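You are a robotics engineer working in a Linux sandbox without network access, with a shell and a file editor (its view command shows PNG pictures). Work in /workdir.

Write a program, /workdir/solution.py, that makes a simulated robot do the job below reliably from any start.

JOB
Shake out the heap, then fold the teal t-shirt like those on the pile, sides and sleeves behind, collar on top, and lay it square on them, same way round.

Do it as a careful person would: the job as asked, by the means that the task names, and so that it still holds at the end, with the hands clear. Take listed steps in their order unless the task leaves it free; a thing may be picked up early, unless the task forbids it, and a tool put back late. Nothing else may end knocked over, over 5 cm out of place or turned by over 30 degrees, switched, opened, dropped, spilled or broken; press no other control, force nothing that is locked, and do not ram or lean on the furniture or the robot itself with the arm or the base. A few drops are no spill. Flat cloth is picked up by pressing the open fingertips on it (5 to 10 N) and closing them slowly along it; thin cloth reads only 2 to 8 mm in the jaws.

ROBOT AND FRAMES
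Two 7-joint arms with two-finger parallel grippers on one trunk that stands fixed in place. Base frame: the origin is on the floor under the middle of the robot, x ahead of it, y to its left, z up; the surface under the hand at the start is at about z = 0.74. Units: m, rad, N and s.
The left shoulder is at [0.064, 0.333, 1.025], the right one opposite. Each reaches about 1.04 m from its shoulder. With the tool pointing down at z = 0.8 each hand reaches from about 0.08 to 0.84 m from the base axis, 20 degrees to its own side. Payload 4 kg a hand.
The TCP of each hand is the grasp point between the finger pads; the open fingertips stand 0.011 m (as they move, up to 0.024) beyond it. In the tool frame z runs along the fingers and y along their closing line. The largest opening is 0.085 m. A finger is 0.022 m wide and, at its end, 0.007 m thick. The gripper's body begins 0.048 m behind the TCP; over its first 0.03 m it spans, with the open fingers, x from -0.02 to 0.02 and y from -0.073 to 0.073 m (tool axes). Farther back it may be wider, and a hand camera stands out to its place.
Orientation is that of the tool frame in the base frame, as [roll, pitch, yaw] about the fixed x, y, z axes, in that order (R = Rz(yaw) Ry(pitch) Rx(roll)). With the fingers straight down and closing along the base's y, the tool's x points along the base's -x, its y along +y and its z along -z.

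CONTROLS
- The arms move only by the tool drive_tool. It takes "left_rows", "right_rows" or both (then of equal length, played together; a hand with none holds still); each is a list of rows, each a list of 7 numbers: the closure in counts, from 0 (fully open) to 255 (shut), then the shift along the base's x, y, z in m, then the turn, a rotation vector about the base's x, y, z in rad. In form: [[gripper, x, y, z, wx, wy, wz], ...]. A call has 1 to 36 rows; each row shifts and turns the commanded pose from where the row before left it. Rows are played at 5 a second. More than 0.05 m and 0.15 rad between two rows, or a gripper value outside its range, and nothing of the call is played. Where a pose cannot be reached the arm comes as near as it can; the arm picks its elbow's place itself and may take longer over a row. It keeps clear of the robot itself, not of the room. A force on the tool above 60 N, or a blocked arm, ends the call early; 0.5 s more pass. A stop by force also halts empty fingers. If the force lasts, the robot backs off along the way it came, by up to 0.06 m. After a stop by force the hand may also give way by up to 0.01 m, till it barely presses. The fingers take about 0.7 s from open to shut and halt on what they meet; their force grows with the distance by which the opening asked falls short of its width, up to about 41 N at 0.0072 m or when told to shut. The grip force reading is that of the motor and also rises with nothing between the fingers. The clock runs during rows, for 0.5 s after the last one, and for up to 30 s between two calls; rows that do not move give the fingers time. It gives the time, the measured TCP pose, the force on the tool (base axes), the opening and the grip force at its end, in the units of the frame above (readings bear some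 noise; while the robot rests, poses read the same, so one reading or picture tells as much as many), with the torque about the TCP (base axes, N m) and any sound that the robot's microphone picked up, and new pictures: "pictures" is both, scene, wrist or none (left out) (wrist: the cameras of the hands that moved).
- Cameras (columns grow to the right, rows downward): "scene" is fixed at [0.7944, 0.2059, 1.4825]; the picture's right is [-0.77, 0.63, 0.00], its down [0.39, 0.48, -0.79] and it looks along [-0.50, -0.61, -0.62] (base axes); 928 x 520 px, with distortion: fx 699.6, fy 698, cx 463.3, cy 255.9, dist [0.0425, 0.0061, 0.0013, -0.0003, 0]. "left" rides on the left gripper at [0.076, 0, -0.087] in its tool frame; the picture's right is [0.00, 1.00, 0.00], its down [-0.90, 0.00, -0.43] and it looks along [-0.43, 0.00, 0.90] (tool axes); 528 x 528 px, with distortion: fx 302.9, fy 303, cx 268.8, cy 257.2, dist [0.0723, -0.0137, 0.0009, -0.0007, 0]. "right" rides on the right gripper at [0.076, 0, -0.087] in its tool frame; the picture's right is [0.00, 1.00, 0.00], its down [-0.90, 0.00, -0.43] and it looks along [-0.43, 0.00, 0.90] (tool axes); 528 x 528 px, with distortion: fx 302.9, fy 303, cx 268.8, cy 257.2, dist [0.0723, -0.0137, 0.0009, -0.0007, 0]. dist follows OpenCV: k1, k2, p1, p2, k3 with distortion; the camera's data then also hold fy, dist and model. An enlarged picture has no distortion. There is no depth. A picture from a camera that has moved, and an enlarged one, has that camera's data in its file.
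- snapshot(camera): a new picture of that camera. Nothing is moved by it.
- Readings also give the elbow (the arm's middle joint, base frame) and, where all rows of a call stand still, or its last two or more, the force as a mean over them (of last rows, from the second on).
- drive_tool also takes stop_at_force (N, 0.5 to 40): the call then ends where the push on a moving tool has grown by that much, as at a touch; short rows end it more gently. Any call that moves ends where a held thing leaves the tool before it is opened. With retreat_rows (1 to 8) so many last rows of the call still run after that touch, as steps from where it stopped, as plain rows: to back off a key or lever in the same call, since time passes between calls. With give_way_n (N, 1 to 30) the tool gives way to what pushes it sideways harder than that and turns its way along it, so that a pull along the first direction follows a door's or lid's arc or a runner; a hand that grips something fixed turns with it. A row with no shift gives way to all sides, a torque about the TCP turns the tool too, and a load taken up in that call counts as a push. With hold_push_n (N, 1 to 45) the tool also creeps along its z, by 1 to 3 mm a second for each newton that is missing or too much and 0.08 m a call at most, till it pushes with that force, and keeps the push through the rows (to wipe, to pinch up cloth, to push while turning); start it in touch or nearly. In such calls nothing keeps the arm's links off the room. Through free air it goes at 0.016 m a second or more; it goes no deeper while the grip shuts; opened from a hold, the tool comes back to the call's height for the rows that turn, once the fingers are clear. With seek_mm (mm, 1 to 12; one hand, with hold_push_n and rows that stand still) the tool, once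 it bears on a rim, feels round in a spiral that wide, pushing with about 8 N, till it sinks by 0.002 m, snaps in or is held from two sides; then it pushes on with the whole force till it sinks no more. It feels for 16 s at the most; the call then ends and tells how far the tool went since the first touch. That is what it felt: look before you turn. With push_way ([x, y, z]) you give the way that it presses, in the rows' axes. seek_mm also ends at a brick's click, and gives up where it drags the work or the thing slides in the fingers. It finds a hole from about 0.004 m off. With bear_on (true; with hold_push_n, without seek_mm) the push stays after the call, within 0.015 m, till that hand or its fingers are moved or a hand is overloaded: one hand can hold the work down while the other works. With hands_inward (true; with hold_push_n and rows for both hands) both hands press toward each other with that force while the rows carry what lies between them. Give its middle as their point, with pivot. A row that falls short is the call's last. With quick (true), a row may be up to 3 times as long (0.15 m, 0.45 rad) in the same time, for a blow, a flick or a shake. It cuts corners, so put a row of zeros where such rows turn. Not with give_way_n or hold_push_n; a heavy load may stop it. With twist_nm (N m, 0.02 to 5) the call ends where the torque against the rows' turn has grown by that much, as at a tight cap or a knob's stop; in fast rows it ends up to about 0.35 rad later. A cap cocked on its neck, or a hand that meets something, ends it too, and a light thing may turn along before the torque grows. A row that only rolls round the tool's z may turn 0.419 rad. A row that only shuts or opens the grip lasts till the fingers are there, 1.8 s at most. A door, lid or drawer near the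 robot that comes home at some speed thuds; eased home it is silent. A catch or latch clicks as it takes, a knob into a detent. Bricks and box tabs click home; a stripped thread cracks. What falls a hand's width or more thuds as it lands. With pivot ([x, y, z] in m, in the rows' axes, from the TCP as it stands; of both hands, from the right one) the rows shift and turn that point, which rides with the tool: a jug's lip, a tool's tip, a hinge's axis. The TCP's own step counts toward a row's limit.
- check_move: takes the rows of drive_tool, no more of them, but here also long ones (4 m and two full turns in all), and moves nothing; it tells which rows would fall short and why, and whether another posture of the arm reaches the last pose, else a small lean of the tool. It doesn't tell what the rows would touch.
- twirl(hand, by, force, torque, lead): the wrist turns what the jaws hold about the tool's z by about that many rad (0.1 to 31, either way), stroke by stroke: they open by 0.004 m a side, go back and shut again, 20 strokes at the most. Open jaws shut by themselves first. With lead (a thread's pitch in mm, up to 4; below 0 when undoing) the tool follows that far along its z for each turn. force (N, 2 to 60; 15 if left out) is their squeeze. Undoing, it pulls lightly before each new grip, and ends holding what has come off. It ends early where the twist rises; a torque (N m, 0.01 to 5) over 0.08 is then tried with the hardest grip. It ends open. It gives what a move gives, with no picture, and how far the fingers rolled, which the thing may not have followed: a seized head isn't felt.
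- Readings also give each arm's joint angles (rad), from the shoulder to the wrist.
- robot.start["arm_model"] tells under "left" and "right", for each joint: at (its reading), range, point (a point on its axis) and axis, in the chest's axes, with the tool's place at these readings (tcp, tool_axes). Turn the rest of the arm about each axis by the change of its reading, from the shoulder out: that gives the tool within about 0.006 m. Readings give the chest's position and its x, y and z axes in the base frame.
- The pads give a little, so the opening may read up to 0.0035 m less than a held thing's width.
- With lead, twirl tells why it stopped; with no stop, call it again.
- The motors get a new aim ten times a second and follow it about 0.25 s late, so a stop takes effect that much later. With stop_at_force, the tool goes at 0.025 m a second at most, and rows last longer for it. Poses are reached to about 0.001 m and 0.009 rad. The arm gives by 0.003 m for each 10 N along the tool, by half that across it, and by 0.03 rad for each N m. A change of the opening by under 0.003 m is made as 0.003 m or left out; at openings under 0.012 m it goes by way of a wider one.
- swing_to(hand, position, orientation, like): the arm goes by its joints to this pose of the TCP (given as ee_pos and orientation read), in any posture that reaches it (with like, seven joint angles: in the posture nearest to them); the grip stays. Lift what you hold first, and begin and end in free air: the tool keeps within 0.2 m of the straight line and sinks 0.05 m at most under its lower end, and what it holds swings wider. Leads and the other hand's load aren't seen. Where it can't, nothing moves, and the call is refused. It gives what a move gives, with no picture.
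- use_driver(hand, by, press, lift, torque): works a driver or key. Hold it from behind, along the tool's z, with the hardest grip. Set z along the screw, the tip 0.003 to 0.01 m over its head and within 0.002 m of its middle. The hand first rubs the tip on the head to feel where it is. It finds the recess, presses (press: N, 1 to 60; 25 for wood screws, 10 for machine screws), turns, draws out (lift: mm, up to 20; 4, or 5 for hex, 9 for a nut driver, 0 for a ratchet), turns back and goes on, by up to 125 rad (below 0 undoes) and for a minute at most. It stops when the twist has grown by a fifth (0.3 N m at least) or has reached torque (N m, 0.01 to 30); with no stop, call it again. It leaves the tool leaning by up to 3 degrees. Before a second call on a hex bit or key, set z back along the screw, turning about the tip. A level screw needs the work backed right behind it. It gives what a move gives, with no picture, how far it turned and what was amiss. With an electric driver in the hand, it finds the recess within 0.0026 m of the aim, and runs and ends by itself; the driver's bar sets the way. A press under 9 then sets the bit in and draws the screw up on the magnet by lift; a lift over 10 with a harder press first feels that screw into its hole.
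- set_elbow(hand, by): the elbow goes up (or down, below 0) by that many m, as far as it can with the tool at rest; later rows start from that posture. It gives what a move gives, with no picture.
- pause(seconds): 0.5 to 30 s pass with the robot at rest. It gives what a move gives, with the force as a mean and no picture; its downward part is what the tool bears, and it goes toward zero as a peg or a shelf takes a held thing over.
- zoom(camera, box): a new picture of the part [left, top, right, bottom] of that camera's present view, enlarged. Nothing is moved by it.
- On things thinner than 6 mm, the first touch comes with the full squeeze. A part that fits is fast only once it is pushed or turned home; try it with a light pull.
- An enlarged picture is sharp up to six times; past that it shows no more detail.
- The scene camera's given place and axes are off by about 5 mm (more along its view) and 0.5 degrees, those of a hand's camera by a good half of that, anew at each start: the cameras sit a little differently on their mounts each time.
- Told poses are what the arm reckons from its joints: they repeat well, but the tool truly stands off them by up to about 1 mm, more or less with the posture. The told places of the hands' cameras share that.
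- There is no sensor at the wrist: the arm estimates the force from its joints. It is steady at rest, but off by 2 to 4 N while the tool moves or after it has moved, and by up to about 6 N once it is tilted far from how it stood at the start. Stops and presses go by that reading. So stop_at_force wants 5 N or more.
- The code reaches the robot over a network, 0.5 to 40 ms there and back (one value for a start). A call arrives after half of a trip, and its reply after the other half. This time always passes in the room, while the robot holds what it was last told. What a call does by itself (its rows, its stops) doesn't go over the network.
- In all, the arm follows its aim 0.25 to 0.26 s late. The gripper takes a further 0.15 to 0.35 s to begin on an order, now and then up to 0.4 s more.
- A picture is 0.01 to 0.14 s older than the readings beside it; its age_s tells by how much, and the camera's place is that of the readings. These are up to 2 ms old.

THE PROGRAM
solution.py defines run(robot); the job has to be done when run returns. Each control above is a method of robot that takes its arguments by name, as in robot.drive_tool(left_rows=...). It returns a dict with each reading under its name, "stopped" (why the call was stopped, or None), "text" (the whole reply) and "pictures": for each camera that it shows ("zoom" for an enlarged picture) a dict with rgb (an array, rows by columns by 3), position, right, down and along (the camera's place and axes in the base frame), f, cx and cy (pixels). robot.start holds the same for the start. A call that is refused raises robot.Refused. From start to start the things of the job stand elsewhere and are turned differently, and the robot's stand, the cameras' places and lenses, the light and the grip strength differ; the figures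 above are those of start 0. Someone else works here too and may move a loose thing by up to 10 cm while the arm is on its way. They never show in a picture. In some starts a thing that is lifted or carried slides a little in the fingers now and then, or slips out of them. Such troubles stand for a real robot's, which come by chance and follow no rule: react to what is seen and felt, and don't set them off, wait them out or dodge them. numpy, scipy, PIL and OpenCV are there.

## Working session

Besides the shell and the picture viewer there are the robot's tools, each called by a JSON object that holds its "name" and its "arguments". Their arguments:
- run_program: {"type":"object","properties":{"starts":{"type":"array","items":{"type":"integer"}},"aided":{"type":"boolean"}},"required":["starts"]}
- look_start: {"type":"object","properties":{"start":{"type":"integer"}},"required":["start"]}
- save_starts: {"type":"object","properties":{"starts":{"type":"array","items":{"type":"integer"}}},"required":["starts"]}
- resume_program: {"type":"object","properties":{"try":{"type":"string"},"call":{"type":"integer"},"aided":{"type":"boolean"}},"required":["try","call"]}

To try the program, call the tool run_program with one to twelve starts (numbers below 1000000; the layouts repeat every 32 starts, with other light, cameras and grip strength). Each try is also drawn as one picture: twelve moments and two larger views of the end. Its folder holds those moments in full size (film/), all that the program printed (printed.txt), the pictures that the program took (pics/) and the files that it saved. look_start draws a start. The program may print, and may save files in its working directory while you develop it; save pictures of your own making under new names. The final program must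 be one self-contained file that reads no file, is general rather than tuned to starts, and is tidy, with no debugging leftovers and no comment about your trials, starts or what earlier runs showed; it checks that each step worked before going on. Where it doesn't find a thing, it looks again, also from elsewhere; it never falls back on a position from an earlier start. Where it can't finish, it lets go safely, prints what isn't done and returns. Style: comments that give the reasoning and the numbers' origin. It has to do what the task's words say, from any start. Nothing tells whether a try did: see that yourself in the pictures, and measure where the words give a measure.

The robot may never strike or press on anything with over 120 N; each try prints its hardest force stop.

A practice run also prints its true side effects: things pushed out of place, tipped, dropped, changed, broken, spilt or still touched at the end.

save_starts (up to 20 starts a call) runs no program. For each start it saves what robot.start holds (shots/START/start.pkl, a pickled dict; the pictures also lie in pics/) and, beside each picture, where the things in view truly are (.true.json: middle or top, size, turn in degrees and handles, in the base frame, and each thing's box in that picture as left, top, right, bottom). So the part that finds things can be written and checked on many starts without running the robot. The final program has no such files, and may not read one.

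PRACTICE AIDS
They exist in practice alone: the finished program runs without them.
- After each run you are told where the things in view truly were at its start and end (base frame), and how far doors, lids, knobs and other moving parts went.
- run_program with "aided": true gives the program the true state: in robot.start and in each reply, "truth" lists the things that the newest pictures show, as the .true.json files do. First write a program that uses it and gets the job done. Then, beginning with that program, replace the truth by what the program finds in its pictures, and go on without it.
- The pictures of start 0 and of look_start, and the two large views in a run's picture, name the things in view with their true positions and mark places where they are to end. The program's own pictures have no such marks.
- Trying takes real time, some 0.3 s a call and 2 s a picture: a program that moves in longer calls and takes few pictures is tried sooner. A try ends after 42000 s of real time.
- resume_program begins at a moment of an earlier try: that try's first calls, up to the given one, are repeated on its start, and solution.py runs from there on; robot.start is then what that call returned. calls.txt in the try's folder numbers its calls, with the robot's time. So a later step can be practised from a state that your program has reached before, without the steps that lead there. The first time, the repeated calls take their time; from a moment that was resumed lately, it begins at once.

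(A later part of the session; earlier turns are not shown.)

```bash
cd /workdir; sed -n 1,420p fold.py
```

```text
"""Shake out a heaped t-shirt, fold it like those on the pile and lay it on them.

Opening.  Whatever point of a shirt is held, the cloth that hangs lowest is a hem
corner or a sleeve, and from either of those it is the other one across the
diagonal.  So the hands take the lowest tip in turn; the tip is first trailed onto
the table, where one picture gives its place.  Laid down from the diagonal, the shirt
shows the sleeve above the held hem corner, and from those two it hangs flat.

Folding.  Cloth that is lifted along a line falls into a fold on that line.  The
shirt is lifted by the cross fold, which puts the hem behind, and then by one side
fold, which puts that side and sleeve behind.  The other side goes under as the shirt
is lowered onto the pile in a zigzag.

Whenever the hands are empty they look at the shirt from above, and what they see
decides the next step, so a step that fails is done again from wherever it left off.

Lengths are in m and angles in degrees.  A garment's own axes are x towards its collar
and y to the left of that, seen from above.
"""
import time

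import cv2
import numpy as np
from scipy.optimize import least_squares
from scipy.spatial.transform import Rotation

HANDS = ('left', 'right')
OTHER = {'left': 'right', 'right': 'left'}
TABLE = 0.74
PILE_TOP = TABLE + 0.044        # a board of 0.006 and two shirts of 0.019 each

# The arm's links, from its model.  Poses are planned for the fingertips, where the
# cloth leaves the hand; they stand 0.011 to 0.024 beyond the TCP.
UPPER_ARM, FOREARM, WRIST_TO_TCP, TCP_TO_TIP = 0.42, 0.314, 0.309, 0.022
WIDE = 0.085
MOST_ROWS = 6                   # in short calls a lost grip is noticed soon, and none is broken off as too slow
EMPTY = 0.0011                  # empty jaws read up to 0.0008, a single pinch of jersey 0.0014


def mirrored(half):
    half = np.array(half, float)
    return np.vstack([half, half[::-1] * [1, -1]])


# Outlines measured in pictures from above, with the middle of the print as origin.
HEM, SEAM, COLLAR = -0.405, 0.23, 0.252
CROSS_FOLD, SIDE_FOLD = -0.105, 0.137
FOLD_EDGE = CROSS_FOLD - 0.012  # the loop of a fold bulges past the line that was held
SHOULDER = (0.202, 0.222)
NECK = [(0.235, 0.085), (COLLAR, 0.072), (0.238, 0.04)]
SLEEVE_TIP = (0.085, 0.36)
SLEEVE = [(-0.03, SEAM), (-0.048, 0.278), SLEEVE_TIP]
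SHIRT = mirrored([(HEM, SEAM), *SLEEVE, SHOULDER, *NECK])
NECKLINE = mirrored([(0.222, 0.14), *NECK])
FOLDED = mirrored([(-0.109, 0.138), (0.216, 0.138), (0.228, 0.085), (0.242, 0.072), (0.23, 0.04)])
PRINT_AREA = 0.0141             # its yellow part, in square metres
DIAGONAL = 0.77                 # from a hem corner to the far sleeve
FROM_COLLAR = 0.71              # from one side of the collar to the far hem corner
FROM_INSIDE = 0.56              # from a point within the outline to the farthest corner, roughly

# A hanging corner stands out of the pleats above it by only 0.015 to 0.03, and a finger is 0.022 wide.
TIP_INSET = 0.01
# Openings for a pinch: the wider, the more layers it gathers.
TIP_OPENING, SEAM_OPENING, FOLD_OPENING = 0.035, 0.05, 0.055
PUSH = 9                        # N, within the 5 to 10 that pick up flat cloth
# Hem corner and sleeve tip are 0.51 apart, less what both grips take up.  Pulled wider the armpit
# opens and throws a ridge across the chest; held closer the collar end flops over.
SIDE_SPAN = 0.46
# A hanging shirt lands about this far behind the hands, so they go that much past a fold.
OVERLAY = 0.05
# The collar's direction when spread (as the held side lies along y) and when halved.
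SPREAD_TURN, HALVED_TURN = -75, -20
TIME_ALLOWED = 42000            # s of real time, after which a try is ended


class Setback(Exception):
    """A step did not work; the job goes on from whatever state that leaves."""


def band(back, front, half_width):
    """A rectangle across the garment."""
    return mirrored([(back, half_width), (front, half_width)])


def heading(angle):
    return np.array([np.cos(np.radians(angle)), np.sin(np.radians(angle))])


def bearing(vector):
    return np.degrees(np.arctan2(vector[1], vector[0]))


def wrapped(angle):
    return (angle + 180) % 360 - 180


def placed(pose, points):
    """Points in a garment's own axes, for the garment at pose (x, y, angle)."""
    c, s = heading(pose[2])
    return np.asarray(points, float) @ [[c, s], [-s, c]] + pose[:2]


def own(pose, points):
    """The inverse of placed."""
    c, s = heading(pose[2])
    return (np.asarray(points, float) - pose[:2]) @ [[c, -s], [s, c]]


# ------------------------------------------------------------------------ vision

CELL = 0.0025
ORIGIN = np.array([0.1, -0.85])
GRID = np.stack(np.meshgrid(np.arange(400), np.arange(600), indexing='ij'), -1) * CELL + ORIGIN


def project(picture, points):
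    """The pixels of base frame points."""
    p = points - np.asarray(picture['position'])
    depth = p @ picture['along']
    x, y = (p @ picture[axis] / np.maximum(depth, 1e-3) for axis in ('right', 'down'))
    x, y = np.clip(x, -1.6, 1.6), np.clip(y, -1.6, 1.6)     # the lens model ends there
    k1, k2, p1, p2, k3 = picture.get('dist', np.zeros(5))
    r2 = x * x + y * y
    gain = 1 + r2 * (k1 + r2 * (k2 + r2 * k3))
    u = (x * gain + 2 * p1 * x * y + p2 * (r2 + 2 * x * x)) * picture['f'] + picture['cx']
    v = (y * gain + 2 * p2 * x * y + p1 * (r2 + 2 * y * y)) * picture.get('fy', picture['f']) + picture['cy']
    return u.astype(np.float32), v.astype(np.float32)


def disc(radius):
    return cv2.getStructuringElement(cv2.MORPH_ELLIPSE, (2 * round(radius / CELL) + 1,) * 2)


def area_of(outline, margin=0.0):
    """The cells that an outline covers, grown or shrunk by a margin."""
    cells = np.zeros(GRID.shape[:2], np.uint8)
    corners = (np.asarray(outline) - ORIGIN)[:, ::-1] / CELL
    cv2.fillPoly(cells, [np.round(corners).astype(np.int32)], 1)
    return (cv2.dilate if margin > 0 else cv2.erode)(cells, disc(abs(margin))) > 0


def blobs(cells, least):
    """The connected parts of at least that area, the largest first."""
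    count, labels, stats, _ = cv2.connectedComponentsWithStats(cells.astype(np.uint8))
    sizes = stats[:, cv2.CC_STAT_AREA] * CELL ** 2
    return [labels == i for i in sorted(range(1, count), key=lambda i: -sizes[i]) if sizes[i] >= least]


def sample(image, points):
    """Values of a map at points between its cells."""
    at = np.clip((np.asarray(points) - ORIGIN) / CELL, 0, np.array(image.shape) - 1.001)
    i, j = at.astype(int).T
    a, b = (at % 1).T
    return ((image[i, j] * (1 - b) + image[i, j + 1] * b) * (1 - a)
            + (image[i + 1, j] * (1 - b) + image[i + 1, j + 1] * b) * a)


def along_edges(outline, step=0.008):
    return np.vstack([np.linspace(a, b, max(1, round(np.linalg.norm(b - a) / step)), endpoint=False)
                      for a, b in zip(outline, np.roll(outline, -1, 0))])


def is_teal(rgb):
    """Red over the other two is 0.45 to 0.7 in the teal cloth, over 0.85 elsewhere."""
    red, others = rgb[..., 0], (rgb[..., 1] + rgb[..., 2]) / 2
    return (red < 0.78 * others) & (others > red + 8)


def dark_lines(rgb):
    """Where plain cloth is 8 % darker than the 0.012 around it.  The knit's stripes make only 3 %."""
    plain = cv2.erode(is_teal(rgb).astype(np.float32), disc(0.0075))
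    light = np.log(rgb[..., 1] + rgb[..., 2]) * plain
    fine, broad = (cv2.GaussianBlur(light, (0, 0), cells) / (cv2.GaussianBlur(plain, (0, 0), cells) + 1e-6)
                   for cells in (1, 5))
    return (fine - broad) * plain < -0.08


class Photo:
    """A picture from an open hand, with what is needed to leave the robot out of it."""

    def __init__(self, picture, other_arm):
        self.picture = picture
        self.eye = np.asarray(picture['position'])
        self.other_arm = other_arm      # as balls: (middle, radius)
        rgb = cv2.GaussianBlur(np.asarray(picture['rgb'], np.float32), (0, 0), 0.8) + 1
        v, u = np.indices(rgb.shape[:2])
        u, v = (u - picture['cx']) / picture['f'], (v - picture['cy']) / picture['f']
        # The open fingers reach into the picture's lower corners, the palm into its bottom.
        clear = ~((v > 0.11) & (abs(u) > 0.31) | (v > 0.55))
        self.clear = clear.astype(np.uint8)
        # Table and walls are near grey, so they give the colour cast.
        grey = clear & (rgb.min(2) > 0.62 * rgb.max(2)) & (rgb.min(2) > 60)
        cast = np.median(rgb[grey], 0) if grey.sum() > 2000 else np.ones(3)
        self.rgb = rgb / (cast / cast.mean()).astype(np.float32)


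class TopView:
    """The photos merged into a map of the level plane at one height."""

    def __init__(self, photos, height):
        plane = np.dstack([GRID, np.full(GRID.shape[:2], height)])
        best = np.zeros(GRID.shape[:2])
        self.rgb = np.ones(plane.shape, np.float32)
        self.creases = np.zeros(best.shape, bool)
        for photo in photos:
            u, v = project(photo.picture, plane)
            ray = plane - photo.eye
            ray /= np.linalg.norm(ray, axis=2, keepdims=True)
            # The steepest view counts, since it shifts raised cloth the least.
            steep = -ray[..., 2] * cv2.remap(photo.clear, u, v, cv2.INTER_NEAREST)
            for middle, radius in photo.other_arm:
                offset = middle - photo.eye
                steep[ray @ offset > np.sqrt(max(offset @ offset - radius ** 2, 0))] = 0
            seen = cv2.remap(photo.rgb, u, v, cv2.INTER_LINEAR, borderMode=cv2.BORDER_REPLICATE)
            self.rgb[steep > best] = seen[steep > best]
            self.creases[steep > best] = dark_lines(seen)[steep > best]
            best = np.maximum(best, steep)
        self.known = best > 0.5
        red, green, blue = self.rgb.transpose(2, 0, 1)
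        teal = cv2.morphologyEx((self.known & is_teal(self.rgb)).astype(np.uint8), cv2.MORPH_OPEN, disc(CELL)) > 0
        # Yellow with cloth round it is the print; the white parts of that are holes to fill.
        yellow = self.known & (blue < 0.66 * green) & (red > green) & (red > 60)
        self.print = np.zeros_like(teal)
        for blob in blobs(yellow, 0.0004):
            rim = (cv2.dilate(blob.astype(np.uint8), disc(0.015)) > 0) & ~blob & self.known
            if teal[rim].mean() > 0.3:
                self.print |= blob
        cloth = cv2.morphologyEx((teal | self.print).astype(np.uint8), cv2.MORPH_CLOSE, disc(0.005))
        contours, _ = cv2.findContours(cloth, cv2.RETR_EXTERNAL, cv2.CHAIN_APPROX_SIMPLE)
        self.cloth = (cv2.drawContours(cloth, contours, -1, 1, -1) > 0) & self.known

    def hide(self, cells):
        self.known = self.known & ~cells
        self.cloth = self.cloth & ~cells
        self.print = self.print & ~cells
        return self

    def matcher(self, outline):
        """A function that tells for a pose which points of an outline are in view, and how far from an edge."""
        bare = cv2.dilate((self.known & ~self.cloth).astype(np.uint8), disc(CELL)) > 0
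        gap = cv2.distanceTransform((~(self.cloth & bare)).astype(np.uint8), cv2.DIST_L2, 5) * CELL
        known = cv2.erode(self.known.astype(np.uint8), disc(0.005)).astype(np.float32)
        points = along_edges(outline)
        return lambda pose: [sample(image, placed(np.asarray(pose), points)) for image in (known, gap)]

    def agreement(self, outline, pose, within=0.008, match=None):
        """The share of an outline that lies on the cloth's edges.  What can't be seen counts a little against it."""
        seen, gap = (match or self.matcher(outline))(pose)
        return (seen * np.clip(1.5 - gap / within, 0, 1)).sum() / (seen.sum() + 15)

    def fit(self, outline, guesses):
        """The pose that lays an outline on the cloth's edges, and its agreement."""
        match = self.matcher(outline)
        pose = np.array(max(guesses, key=lambda guess: self.agreement(outline, guess, 0.02, match)), float)
        for scale in (0.015, 0.004):
            seen = match(pose)[0] > 0.5
            if seen.sum() > 10:
                pose = least_squares(lambda p: match(p)[1][seen], pose, loss='cauchy', f_scale=scale,
                                     x_scale=[0.01, 0.01, 3], max_nfev=40).x
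        return pose, self.agreement(outline, pose, match=match)

    def shows_print(self):
        return self.print.sum() * CELL ** 2 > 0.1 * PRINT_AREA

    def prints(self, turn):
        """The poses of the prints that show nearly whole.  A print is square, so its angle is the one nearest turn."""
        poses = []
        for blob in blobs(cv2.morphologyEx(self.print.astype(np.uint8), cv2.MORPH_CLOSE, disc(0.005)), 0.85 * PRINT_AREA):
            square = GRID[area_of(cv2.convexHull(GRID[blob].astype(np.float32))[:, 0])]
            # Raised to the fourth power, the corners all point one way.
            corners = (((square - square.mean(0)) @ [1, 1j]) ** 4).sum()
            poses.append(np.append(square.mean(0), turn + wrapped(np.angle(-corners, deg=True) - 4 * turn) / 4))
        return poses

    def collar(self, pose):
        """The collar's middle in the shirt's own axes, if its edge shows intact.  An intact neckline
        agrees with the outline by 0.74 or more, a rumpled one by 0.65 or less."""
        guesses = [(*placed(pose, (x, y)), pose[2]) for x in np.linspace(-0.03, 0.015, 4)
                   for y in np.linspace(-0.04, 0.04, 9)]
        # There and back again makes a closed outline of the open line.
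        fitted, agreement = self.fit(np.vstack([NECKLINE, NECKLINE[-2:0:-1]]), guesses)
        print(f'collar {own(pose, placed(fitted, (NECK[-1][0], 0))).round(3)} {agreement:.2f}')  # DEV
        return own(pose, placed(fitted, (NECK[-1][0], 0))) if agreement > 0.7 else None

    def clearance(self):
        """How far each cell lies from bare table."""
        return cv2.distanceTransform((self.cloth | ~self.known).astype(np.uint8), cv2.DIST_L2, 5) * CELL

    def share(self, cells, outline):
        """The share of the visible area inside an outline that these cells take up."""
        inside = area_of(outline, -0.008) & self.known
        return cells[inside].sum() / max(inside.sum(), 1)

    def covered(self, outline):
        return self.share(self.cloth, outline)

    def creased(self, outline):
        return self.share(self.creases, outline)

    def extent(self, start, angle):
        """How far the cloth reaches from a point in a direction, looking no farther than 0.3."""
        steps = np.arange(0, 0.3, CELL / 2)
        return steps[sample(self.cloth, start + np.outer(steps, heading(angle))) > 0.5].max(initial=0)


def find_pile(photos, before):
    """The pose of the pile's top shirt.  Where it is hidden or has not clearly moved, the pose from before."""
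    view = TopView(photos, PILE_TOP)
    for pose in view.prints(0):
        # The print gives the pose, since the lower shirt blurs the outline; that tells where the collar is.
        agreement, pose = max((view.agreement(FOLDED, pose + [0, 0, turn], 0.012), (*pose[:2], pose[2] + turn))
                              for turn in (0, 90, 180, -90))
        whole = view.known[area_of(placed(pose, band(-0.075, 0.075, 0.075)))].all()
        moved = before is None or (np.hypot(*(pose - before)[:2]) < 0.13
                                   and agreement > view.agreement(FOLDED, before, 0.012) + 0.04)
        if whole and moved and agreement > 0.6:
            return np.array(pose)
    return before


def find_wall(photo, pile):
    """The y of the wall on the right: the longest straight step in colour that runs along x."""
    view = TopView([photo], TABLE)
    view.hide(cv2.dilate(view.cloth.astype(np.uint8), disc(0.03)) > 0)
    colour = cv2.GaussianBlur(np.log(view.rgb), (0, 0), 1)
    usable = cv2.erode(view.known.astype(np.uint8), disc(0.015)) > 0
    usable &= (abs(GRID[..., 0] - pile[0] - 0.25) < 0.3) & (abs(GRID[..., 1] - pile[1] + 0.7) < 0.17)
    # Shadows change the brightness gradually and leave the tint, so the tint weighs more.
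    step = np.roll(colour, 2, 1) - np.roll(colour, -2, 1)
    step = np.dstack([step.mean(2), 4 * (step[..., 0] - step[..., 2])]) * usable[..., None]
    strength = np.linalg.norm(step.sum(0), axis=1) / (usable.sum(0) + 30)
    return GRID[0, strength.argmax(), 1] if strength.max() > 0.04 else None


# ------------------------------------------------------------------------ motion

def spot(xy, z, yaw, tilt=0.0):
    """A waypoint: the fingertips' place, the camera's side, and the outward tilt that is wanted."""
    return np.array([xy[0], xy[1], z, yaw, tilt], float)


class Arms:
    """Moves the hands along waypoints and watches what they hold."""

    def __init__(self, robot):
        self.robot = robot
        self.state = dict(robot.start)
        chest = np.array(self.state['chest position'])
        self.shoulder = {hand: chest + self.state['arm_model'][hand]['point'][1] for hand in HANDS}
        self.opening = dict.fromkeys(HANDS, WIDE)
        self.holding = set()
        self.at = {}

    def call(self, name, **arguments):
        try:
            reply = getattr(self.robot, name)(**arguments)
        except self.robot.Refused as refusal:
            reply = dict(self.robot.pause(seconds=0.5), stopped=f'refused: {refusal}')
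        self.state.update(reply)
        return reply

    def tcp(self, hand):
        return np.array(self.state[hand + '_ee_pos']), Rotation.from_euler('xyz', self.state[hand + '_orientation'])

    def tip(self, hand):
        position, turn = self.tcp(hand)
        return position + turn.apply([0, 0, TCP_TO_TIP])

    def outward(self, hand, xy):
        return bearing(np.asarray(xy) - self.shoulder[hand][:2])

    def facing(self, hand, xy, z, tilt=0.0):
        """A waypoint with the camera on the far side, where the wrist is in the middle of its range."""
        return spot(xy, z, self.outward(hand, xy), tilt)

    def pose(self, hand, point):
        """The TCP pose for a waypoint.  The tool tilts in the arm's plane, as little as the joints allow."""
        offset = point[:3] - self.shoulder[hand]
        tilt = np.radians(np.arange(-25, 95, 0.25))
        out = np.hypot(*offset[:2]) - (WRIST_TO_TCP + TCP_TO_TIP) * np.sin(tilt)
        up = offset[2] + (WRIST_TO_TCP + TCP_TO_TIP) * np.cos(tilt)
        span = np.hypot(out, up)
        forearm = np.arctan2(out, up) + np.arccos(
            np.clip((span ** 2 + FOREARM ** 2 - UPPER_ARM ** 2) / (2 * span * FOREARM), -1, 1))
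        # The elbow allows spans from 0.24 to 0.73 and the wrist bends by 2.04 rad; keep some reserve.
        beyond = (np.maximum(span - 0.70, 0) + np.maximum(0.26 - span, 0)
                  + 0.2 * np.maximum(np.pi - tilt - forearm - 1.92, 0))
        tilt = tilt[np.argmin(100 * beyond + abs(tilt - np.radians(point[4])))]
        axis = np.append(heading(bearing(offset) - 90), 0)
        turn = Rotation.from_rotvec(axis * tilt) * Rotation.from_euler('xz', [180, point[3]], degrees=True)
        return point[:3] - turn.apply([0, 0, TCP_TO_TIP]), turn

    def row(self, hand, shift=(0, 0, 0), turn=(0, 0, 0)):
        return [float(value) for value in (255 * max(1 - self.opening[hand] / WIDE, 0), *shift, *turn)]

    def rows(self, hand, points):
        """The rows that lead from where the hand stands through these waypoints."""
        poses = [self.tcp(hand)] + [self.pose(hand, point) for point in points]
        return [self.row(hand, q - p, (s * r.inv()).as_rotvec()) for (p, r), (q, s) in zip(poses, poses[1:])]

    def drive(self, rows, **options):
        return self.call('drive_tool', **{hand + '_rows': rows[hand] for hand in rows}, **options)

    def check_hold(self):
        lost = {hand for hand in self.holding if self.state[hand + '_width'] < EMPTY}
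        self.holding -= lost
        if lost:
            raise Setback('no cloth in the %s hand' % ' and '.join(sorted(lost)))

    def move(self, paths, speed=0.25):
        """Take each hand through its waypoints; the hands reach their nth waypoints together."""
        track = {hand: [self.at[hand]] for hand in paths}
        for leg in range(max(map(len, paths.values()))):
            ends = {hand: (track[hand][-1], path[min(leg, len(path) - 1)]) for hand, path in paths.items()}
            length = max(np.linalg.norm((b - a)[:3]) for a, b in ends.values())
            for count in range(int(length / (0.2 * speed) + 1), 80):
                points = {hand: np.linspace(a, b, count + 1) for hand, (a, b) in ends.items()}
                turns = [Rotation.concatenate([self.pose(hand, p)[1] for p in points[hand]]) for hand in paths]
                if max((turn[1:] * turn[:-1].inv()).magnitude().max() for turn in turns) < 0.28:
                    break
```

```bash
cd /workdir; sed -n 420,760p fold.py
```

```text
                    break
            for hand in paths:
                track[hand] += list(points[hand][1:])
        done, last, stops = 0, len(track[hand]) - 1, 0
        while done < last:
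            upto = done + int(np.ceil((last - done) / np.ceil((last - done) / MOST_ROWS)))
            rows = {hand: self.rows(hand, track[hand][done + 1:upto + 1]) for hand in paths}
            steps = np.vstack(list(rows.values()))
            quick = (np.linalg.norm(steps[:, 1:4], axis=1).max() > 0.0499
                     or np.linalg.norm(steps[:, 4:], axis=1).max() > 0.1499)
            stopped = self.drive(rows, quick=bool(quick))['stopped']
            misses = [sum(np.linalg.norm(track[hand][i][:3] - self.tip(hand)) for hand in paths)
                      for i in range(done + 1, upto + 1)]
            # A row that can't be reached also ends a call, without counting as a stop.
            stopped = stopped or misses[-1] > 0.03 and 'a hand fell short of its aim'
            done = done + 1 + int(np.argmin(misses)) if stopped else upto
            stops += bool(stopped)
            for hand in paths:
                self.at[hand] = np.append(self.tip(hand), track[hand][done][3:]) if stopped else track[hand][done]
            self.check_hold()
            if stopped and (stops > 3 or 'force' in stopped or 'block' in stopped):
                raise Setback(stopped)

    def still(self, hands, rows=1, **options):
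        """Open the fingers or press, with no shift of the hands' own."""
        self.drive({hand: [self.row(hand)] * rows for hand in hands}, **options)

    def open(self, hands, opening=WIDE):
        """The fingers open with the next rows."""
        self.opening.update(dict.fromkeys(hands, opening))
        self.holding -= set(hands)

    def close(self, hands, opening, reached, **options):
        """Close the fingers towards an opening.  Tells whether they got within reached, without a stop.

        A row that only works the grip waits for the fingers to come to rest, which in soft cloth can
        take so long that the controller breaks the call off.  Rows that quiver by 0.0012 don't wait.
        """
        self.opening.update(dict.fromkeys(hands, opening))
        rows = {hand: [self.row(hand, (0.0012, 0, 0)), self.row(hand, (-0.0012, 0, 0))] * 2 for hand in hands}
        for _ in range(5):
            if self.drive(rows, **options)['stopped']:
                return False
            if max(self.state[hand + '_width'] for hand in hands) < reached:
                return True
        return False

    def shut(self, hands):
        """Shut the fingers and check that they hold cloth, of which a thick wad reads 0.009."""
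        for _ in range(2):
            if self.close(hands, 0, 0.011):
                break
        self.holding |= set(hands)
        self.check_hold()

    def pinch(self, targets, opening, unsure=0.0):
        """Pick up flat cloth: press the open fingertips on it at the targets and close them along it.

        Where something may stand higher than the targets, by unsure, the hands feel their way down.
        """
        self.opening.update(dict.fromkeys(targets, opening))
        paths = {}
        for hand, point in targets.items():
            # The fingertips draw back as they open, and tilted ones touch with an edge first.
            slant = np.linalg.norm(self.pose(hand, point)[1].apply([0, 0, 1])[:2])
            gap = 0.0105 - 0.013 * (opening / WIDE) ** 2 + 0.011 * slant + unsure
            paths[hand] = [point + [0, 0, gap + height, 0, 0] for height in (0.08, 0.04, 0.012, 0)]
        self.move(paths, 0.4)
        if unsure:
            depths = np.linspace(0, unsure, int(unsure / 0.02) + 2)[1:]
            self.drive({hand: self.rows(hand, [path[-1] - [0, 0, depth, 0, 0] for depth in depths])
                        for hand, path in paths.items()}, stop_at_force=7)
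        press = dict(hold_push_n=PUSH, push_way=[0, 0, -1])
        for _ in range(8):
            self.still(targets, 4, **press)
            if min(self.state[hand + '_contact_force'][2] for hand in targets) < PUSH - 3.5:
                continue
            # The push is kept down to 0.013, since to a smaller opening the jaws go by way of a wider one.
            if self.close(targets, 0.013, 0.017, **press):
                break
            # Fingers that stick and slip read as a dropped thing; press again from where they stand.
            self.opening.update({hand: max(self.state[hand + '_width'], 0.013) for hand in targets})
        else:
            raise Setback('the fingers found nothing to press on')
        for hand in targets:
            self.at[hand] = np.append(self.tip(hand), self.at[hand][3:])
        self.shut(targets)

    def release(self, hands):
        """Open only a little, so that the fingers don't push the cloth about, and rise."""
        self.open(hands, 0.035)
        self.still(hands)
        self.move({hand: [self.at[hand] + [0, 0, 0.1, 0, 0]] for hand in hands})

    def shake(self, hands):
        stroke = np.array([0, 0, 0.1, 0, 0])
        self.move({hand: [self.at[hand] - stroke, self.at[hand]] * 2 + [self.at[hand]] * 2 for hand in hands}, 0.55)

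    def photo(self, hand, picture=None):
        other = OTHER[hand]
        tcp, turn = self.tcp(other)
        joints = [self.shoulder[other], np.array(self.state[other + '_elbow']),
                  tcp - turn.apply([0, 0, WRIST_TO_TCP]), tcp - turn.apply([0, 0, 0.02])]
        balls = [(point, 0.06) for a, b in zip(joints, joints[1:]) for point in np.linspace(a, b, 10)]
        balls += [(tcp + turn.apply(place), 0.05) for place in ([0.08, 0, -0.11], [0, 0.04, -0.06], [0, -0.04, -0.06])]
        return Photo(picture or self.call('snapshot', camera=hand)['pictures'][hand], balls)

    def swing(self, hand, point, inward=0.0):
        """Go by the joints into the working posture: elbow up, or turned inward by so many rad.

        Rows let the elbow drift, by 0.1 sideways when the hand makes half a turn.
        """
        position, turn = self.pose(hand, point)
        self.call('swing_to', hand=hand, position=position.tolist(), orientation=turn.as_euler('xyz').tolist(),
                  like=[inward, 0.3, inward, 1.2, 0, 1.2, 0])
        self.at[hand] = np.append(self.tip(hand), point[3:])

    def unpark(self, points):
        """From the start posture, which has the cameras on the near side, to the working one."""
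        rows = {}
        for hand, y in zip(HANDS, (0.15, -0.26)):
            # Half a turn swings the camera past the hand's right, so first get clear of the wall.
            shift = (np.array([0.45, y, 1.15]) - self.tcp(hand)[0]) / 8
            rows[hand] = [self.row(hand, shift)] * 8
        self.drive(rows, quick=True)
        for hand, point in points.items():
            self.swing(hand, point)


# ----------------------------------------------------------------------- the job

class Job:
    def __init__(self, robot):
        self.arms = Arms(robot)
        self.began = time.monotonic()
        self.photos = []
        self.pile = None        # pose of the print on the pile's top shirt
        self.wall = None        # y of the wall
        self.right = None       # y where the working strip ends on the wall's side
        self.near = None        # x where it ends on the robot's side
        self.hang = DIAGONAL    # how far the shirt is expected to hang from the hand that holds it
        self.setbacks = 0       # in a row
        self.on_pile = False

    def time_used(self):
        return (time.monotonic() - self.began) / TIME_ALLOWED

    # -- looking

    def lookouts(self):
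        """Both cameras about 0.65 above the table, one over the pile and one over the strip beside it."""
        left, right = (0.5, 0.2), (0.53, -0.25)
        if self.right is not None:
            left, right = (max(self.pile[0] + 0.05, 0.42), self.pile[1]), (0.53, self.right + 0.26)
        return {'left': spot(left, 1.25, 0, 15), 'right': spot(right, 1.28, 0, 17)}

    def look(self):
        arms = self.arms
        arms.open(HANDS)
        # Outward first: rising close to the shoulder would throw the elbow round.
        arms.move({hand: [spot(lookout, min(arms.at[hand][2] + 0.15, lookout[2]), 0, 5)]
                   for hand, lookout in self.lookouts().items()}, 0.45)
        for hand, lookout in self.lookouts().items():
            arms.swing(hand, lookout)
        self.take_photos()

    def take_photos(self):
        self.photos = [self.arms.photo(hand) for hand in HANDS]

    def survey(self):
        """Find the pile and the wall, which bound the strip of table that is free to work on."""
        arms = self.arms
        arms.unpark(self.lookouts())
        for xy in (None, (0.42, 0.05), (0.42, 0.35), (0.62, 0.2)):
            if xy:
                arms.move({'left': [spot(xy, 1.2, 0, 15)]}, 0.4)
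            self.take_photos()
            self.pile = find_pile(self.photos, None)
            if self.pile is not None:
                break
        else:
            raise LookupError('the pile of folded shirts was not found')
        wall = find_wall(self.photos[1], self.pile)
        # If it isn't seen, allow no more room than the shirt needs.
        self.wall = self.pile[1] - 0.66 if wall is None else wall
        # Farther from the pile than 0.70 the left arm could not help.
        self.right = max(self.wall, self.pile[1] - 0.70)
        # The pile stands at the table's edge, and the hands come no nearer than 0.26.
        self.near = max(0.26, self.pile[0] - 0.17)

    def pile_area(self, margin):
        """The pile with its board and the shirt below, which stand out by up to 0.015."""
        return area_of(placed(self.pile, band(-0.12, 0.27, 0.153)), margin)

    def by_pile(self, xy, margin):
        return sample(self.pile_area(margin), [xy])[0] > 0.5

    def shirt_view(self, photos, height=TABLE + 0.004):
        """The map without the pile, which has the shirt's colour, and with the shirt as its only cloth."""
        view = TopView(photos, height).hide(self.pile_area(0.015))
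        # Seen at a slant, the pile's top also hides or mimics cloth beside it.
        corners = np.c_[placed(self.pile, band(-0.12, 0.26, 0.15)), np.full(4, PILE_TOP)]
        for photo in photos:
            stretch = (photo.eye[2] - height) / (photo.eye[2] - PILE_TOP)
            view.hide(area_of((photo.eye + (corners - photo.eye) * stretch)[:, :2], 0.005))
        parts = blobs(view.cloth, 0.004)
        if not parts:
            raise Setback('the shirt is not in view')
        return view.hide(view.cloth & ~parts[0])

    def find_shirt(self):
        """The map of the shirt, or None if it lies on the pile."""
        for shift in (None, (0.17, 0.1), (-0.08, 0.15)):
            if shift:
                self.arms.move({hand: [lookout + [*shift, 0, 0, 0]] for hand, lookout in self.lookouts().items()}, 0.4)
                self.photos += [self.arms.photo(hand) for hand in HANDS]
            try:
                return self.shirt_view(self.photos)
            except Setback:
                pass
        if not self.flaw():
            raise LookupError('the shirt is nowhere on the table')

    def pinchable(self, view, margin):
        """The points of cloth, that far from its edge, where the open fingers have room and table under them."""
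        room = ~self.pile_area(0.025) & (GRID[..., 1] > self.wall + 0.085) & (GRID[..., 0] > self.near)
        points = GRID[view.cloth & room & (view.clearance() > margin)]
        if not len(points):
            raise Setback('no part of the shirt can be pinched')
        return points

    def nearest(self, view, xy, margin):
        points = self.pinchable(view, margin)
        return points[np.linalg.norm(points - xy, axis=1).argmin()]

    def tip_hold(self, view, direction, inset):
        """The point that far inside the tip of cloth that reaches farthest in a direction."""
        points = GRID[cv2.morphologyEx(view.cloth.astype(np.uint8), cv2.MORPH_OPEN, disc(CELL)) > 0]
        tip = points[np.argmax(points @ direction)]
        # Half-way round a small arc about the tip lies the middle of the cloth behind it.
        arc = points[abs(np.linalg.norm(points - tip, axis=1) - 0.02) < CELL]
        return self.nearest(view, tip + inset * heading(bearing(arc.mean(0) - tip if len(arc) else -direction)), 0)

    # -- taking hold

    def pinch(self, targets, opening):
        """Near the pile a finger might come down on its edge."""
        near_pile = any(self.by_pile(point[:2], 0.05) for point in targets.values())
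        self.arms.pinch(targets, opening, PILE_TOP - TABLE if near_pile else 0)

    def take_tip(self, hand, direction, watch):
        """Look from watch and pinch the tip that reaches farthest in a direction; after a miss, a little deeper."""
        arms = self.arms
        for misses in range(3):
            arms.open([hand])
            if np.linalg.norm(arms.at[hand] - watch) > 0.01:
                arms.move({hand: [watch]}, 0.4)
            xy = self.tip_hold(self.shirt_view([arms.photo(hand)], TABLE + 0.006), direction, TIP_INSET + 0.01 * misses)
            if OTHER[hand] in arms.holding and np.linalg.norm(xy - arms.at[OTHER[hand]][:2]) < 0.19:
                raise Setback('the tip lies too close to the hand that holds the shirt')
            try:
                return self.pinch({hand: arms.facing(hand, xy, TABLE)}, TIP_OPENING + 0.008 * misses)
            except Setback:
                if misses == 2:
                    raise

    def waiting(self):
        """Where each hand is out of the other's way."""
        return {'left': [spot((0.5, self.pile[1] + 0.08), 1.15, -30, 15)],
                'right': [spot((0.68, self.right + 0.11), 1.15, 0, 15)]}

    def grasp(self):
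        """The right hand takes the shirt from the table, however it lies."""
        arms = self.arms

        def thickest(view):
            # The open hand is 0.073 wide on either side.
            depth = view.clearance() * view.cloth * np.where(GRID[..., 1] < self.wall + 0.11, 1e-3, 1)
            return np.maximum(GRID[depth > 0.9 * depth.max()].mean(0), [0.3, self.wall + 0.11])

        view = self.shirt_view(self.photos, TABLE + 0.06)
        if view.cloth.sum() * CELL ** 2 < 0.06:
            # Look again from close by, since the heap may have been moved meanwhile.
            arms.move({**self.waiting(), 'right': [arms.facing('right', thickest(view), 1.02, 20)]}, 0.4)
            xy = thickest(self.shirt_view([arms.photo('right')], TABLE + 0.06))
            # So small a heap stands about 0.14 high: shut the fingers in its top layers.
            arms.move({'right': [arms.facing('right', xy, TABLE + height) for height in (0.18, 0.08)]}, 0.3)
            try:
                self.hang = FROM_INSIDE
                return arms.shut(['right'])
            except Setback:
                self.look()
        # A shirt that lies loose is taken by a tip, so that one corner hangs lowest.  From its own left sleeve
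        # the shaking out ends face up; once spread, that is the far sleeve if the print shows, else the near one.
        # After a miss another tip is tried.
        view = self.shirt_view(self.photos)
        turn = 50 * (self.setbacks % 4)
        way = heading(-turn if view.shows_print() else turn - 160)
        points, middle = self.pinchable(view, 0.01), GRID[view.cloth].mean(0)
        reach = np.linalg.norm(points - arms.shoulder['right'][:2], axis=1)
        xy = points[np.argmax(points @ way - 3 * np.maximum(reach - 0.9, 0))]
        watch = arms.facing('right', np.maximum(xy - [0.05, 0], [0.42, self.wall + 0.12]), 1.05, 15)
        arms.move({**self.waiting(), 'right': [watch]}, 0.4)
        self.hang = DIAGONAL
        self.take_tip('right', heading(bearing(xy - middle)), watch)

    def take_back(self, xy, hang):
        """The right hand takes hold of a shirt that is folded amiss, on the table or on the pile."""
        arms = self.arms
        arms.move({'left': [spot((0.5, self.pile[1] + 0.25), 1.2, -10, 15)],
                   'right': [arms.facing('right', xy - [0.1, 0.15], 1.05)]}, 0.4)
        self.hang = hang
        # A shirt on the pile stands up to 0.06 high.
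        z = PILE_TOP - 0.01 if self.by_pile(xy, 0) else TABLE
        arms.pinch({'right': arms.facing('right', xy, z)}, TIP_OPENING, 0.07)
        self.on_pile = False

    def take_collar(self, pose):
        """No other layer lies under the collar, and from its left side the shaking out ends face up.
        After a miss the hand goes farther in."""
        self.take_back(placed(pose, (0.215 - 0.025 * self.setbacks, 0.06)), FROM_COLLAR)

    def take_off_pile(self):
        poses = TopView(self.photos[:1], PILE_TOP + 0.015).prints(self.pile[2])
        if poses:
            self.take_collar(poses[0])
        else:
            self.take_back(placed(self.pile, (0.07, 0)), FROM_INSIDE)

    # -- shaking out

    def trail(self, holder):
        """Shake the shirt and trail it onto the table; the other hand takes the tip that hung lowest.
        Tells whether the two hands now hold the ends of a diagonal."""
        arms, taker = self.arms, OTHER[holder]
        # Each arm draws away from the robot and off to its own side, which leaves the tip free.
        x, y, angle = {'left': (0.47, 0.34, 27), 'right': (0.53, 0.47, -44)}[holder]
        start, way = np.array([x, self.right + y]), heading(angle)
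        arms.open([taker])
        arms.move({taker: self.waiting()[taker],
                   holder: [arms.facing(holder, (arms.at[holder][:2] + start) / 2, 1.15, 20)]}, 0.4)
```

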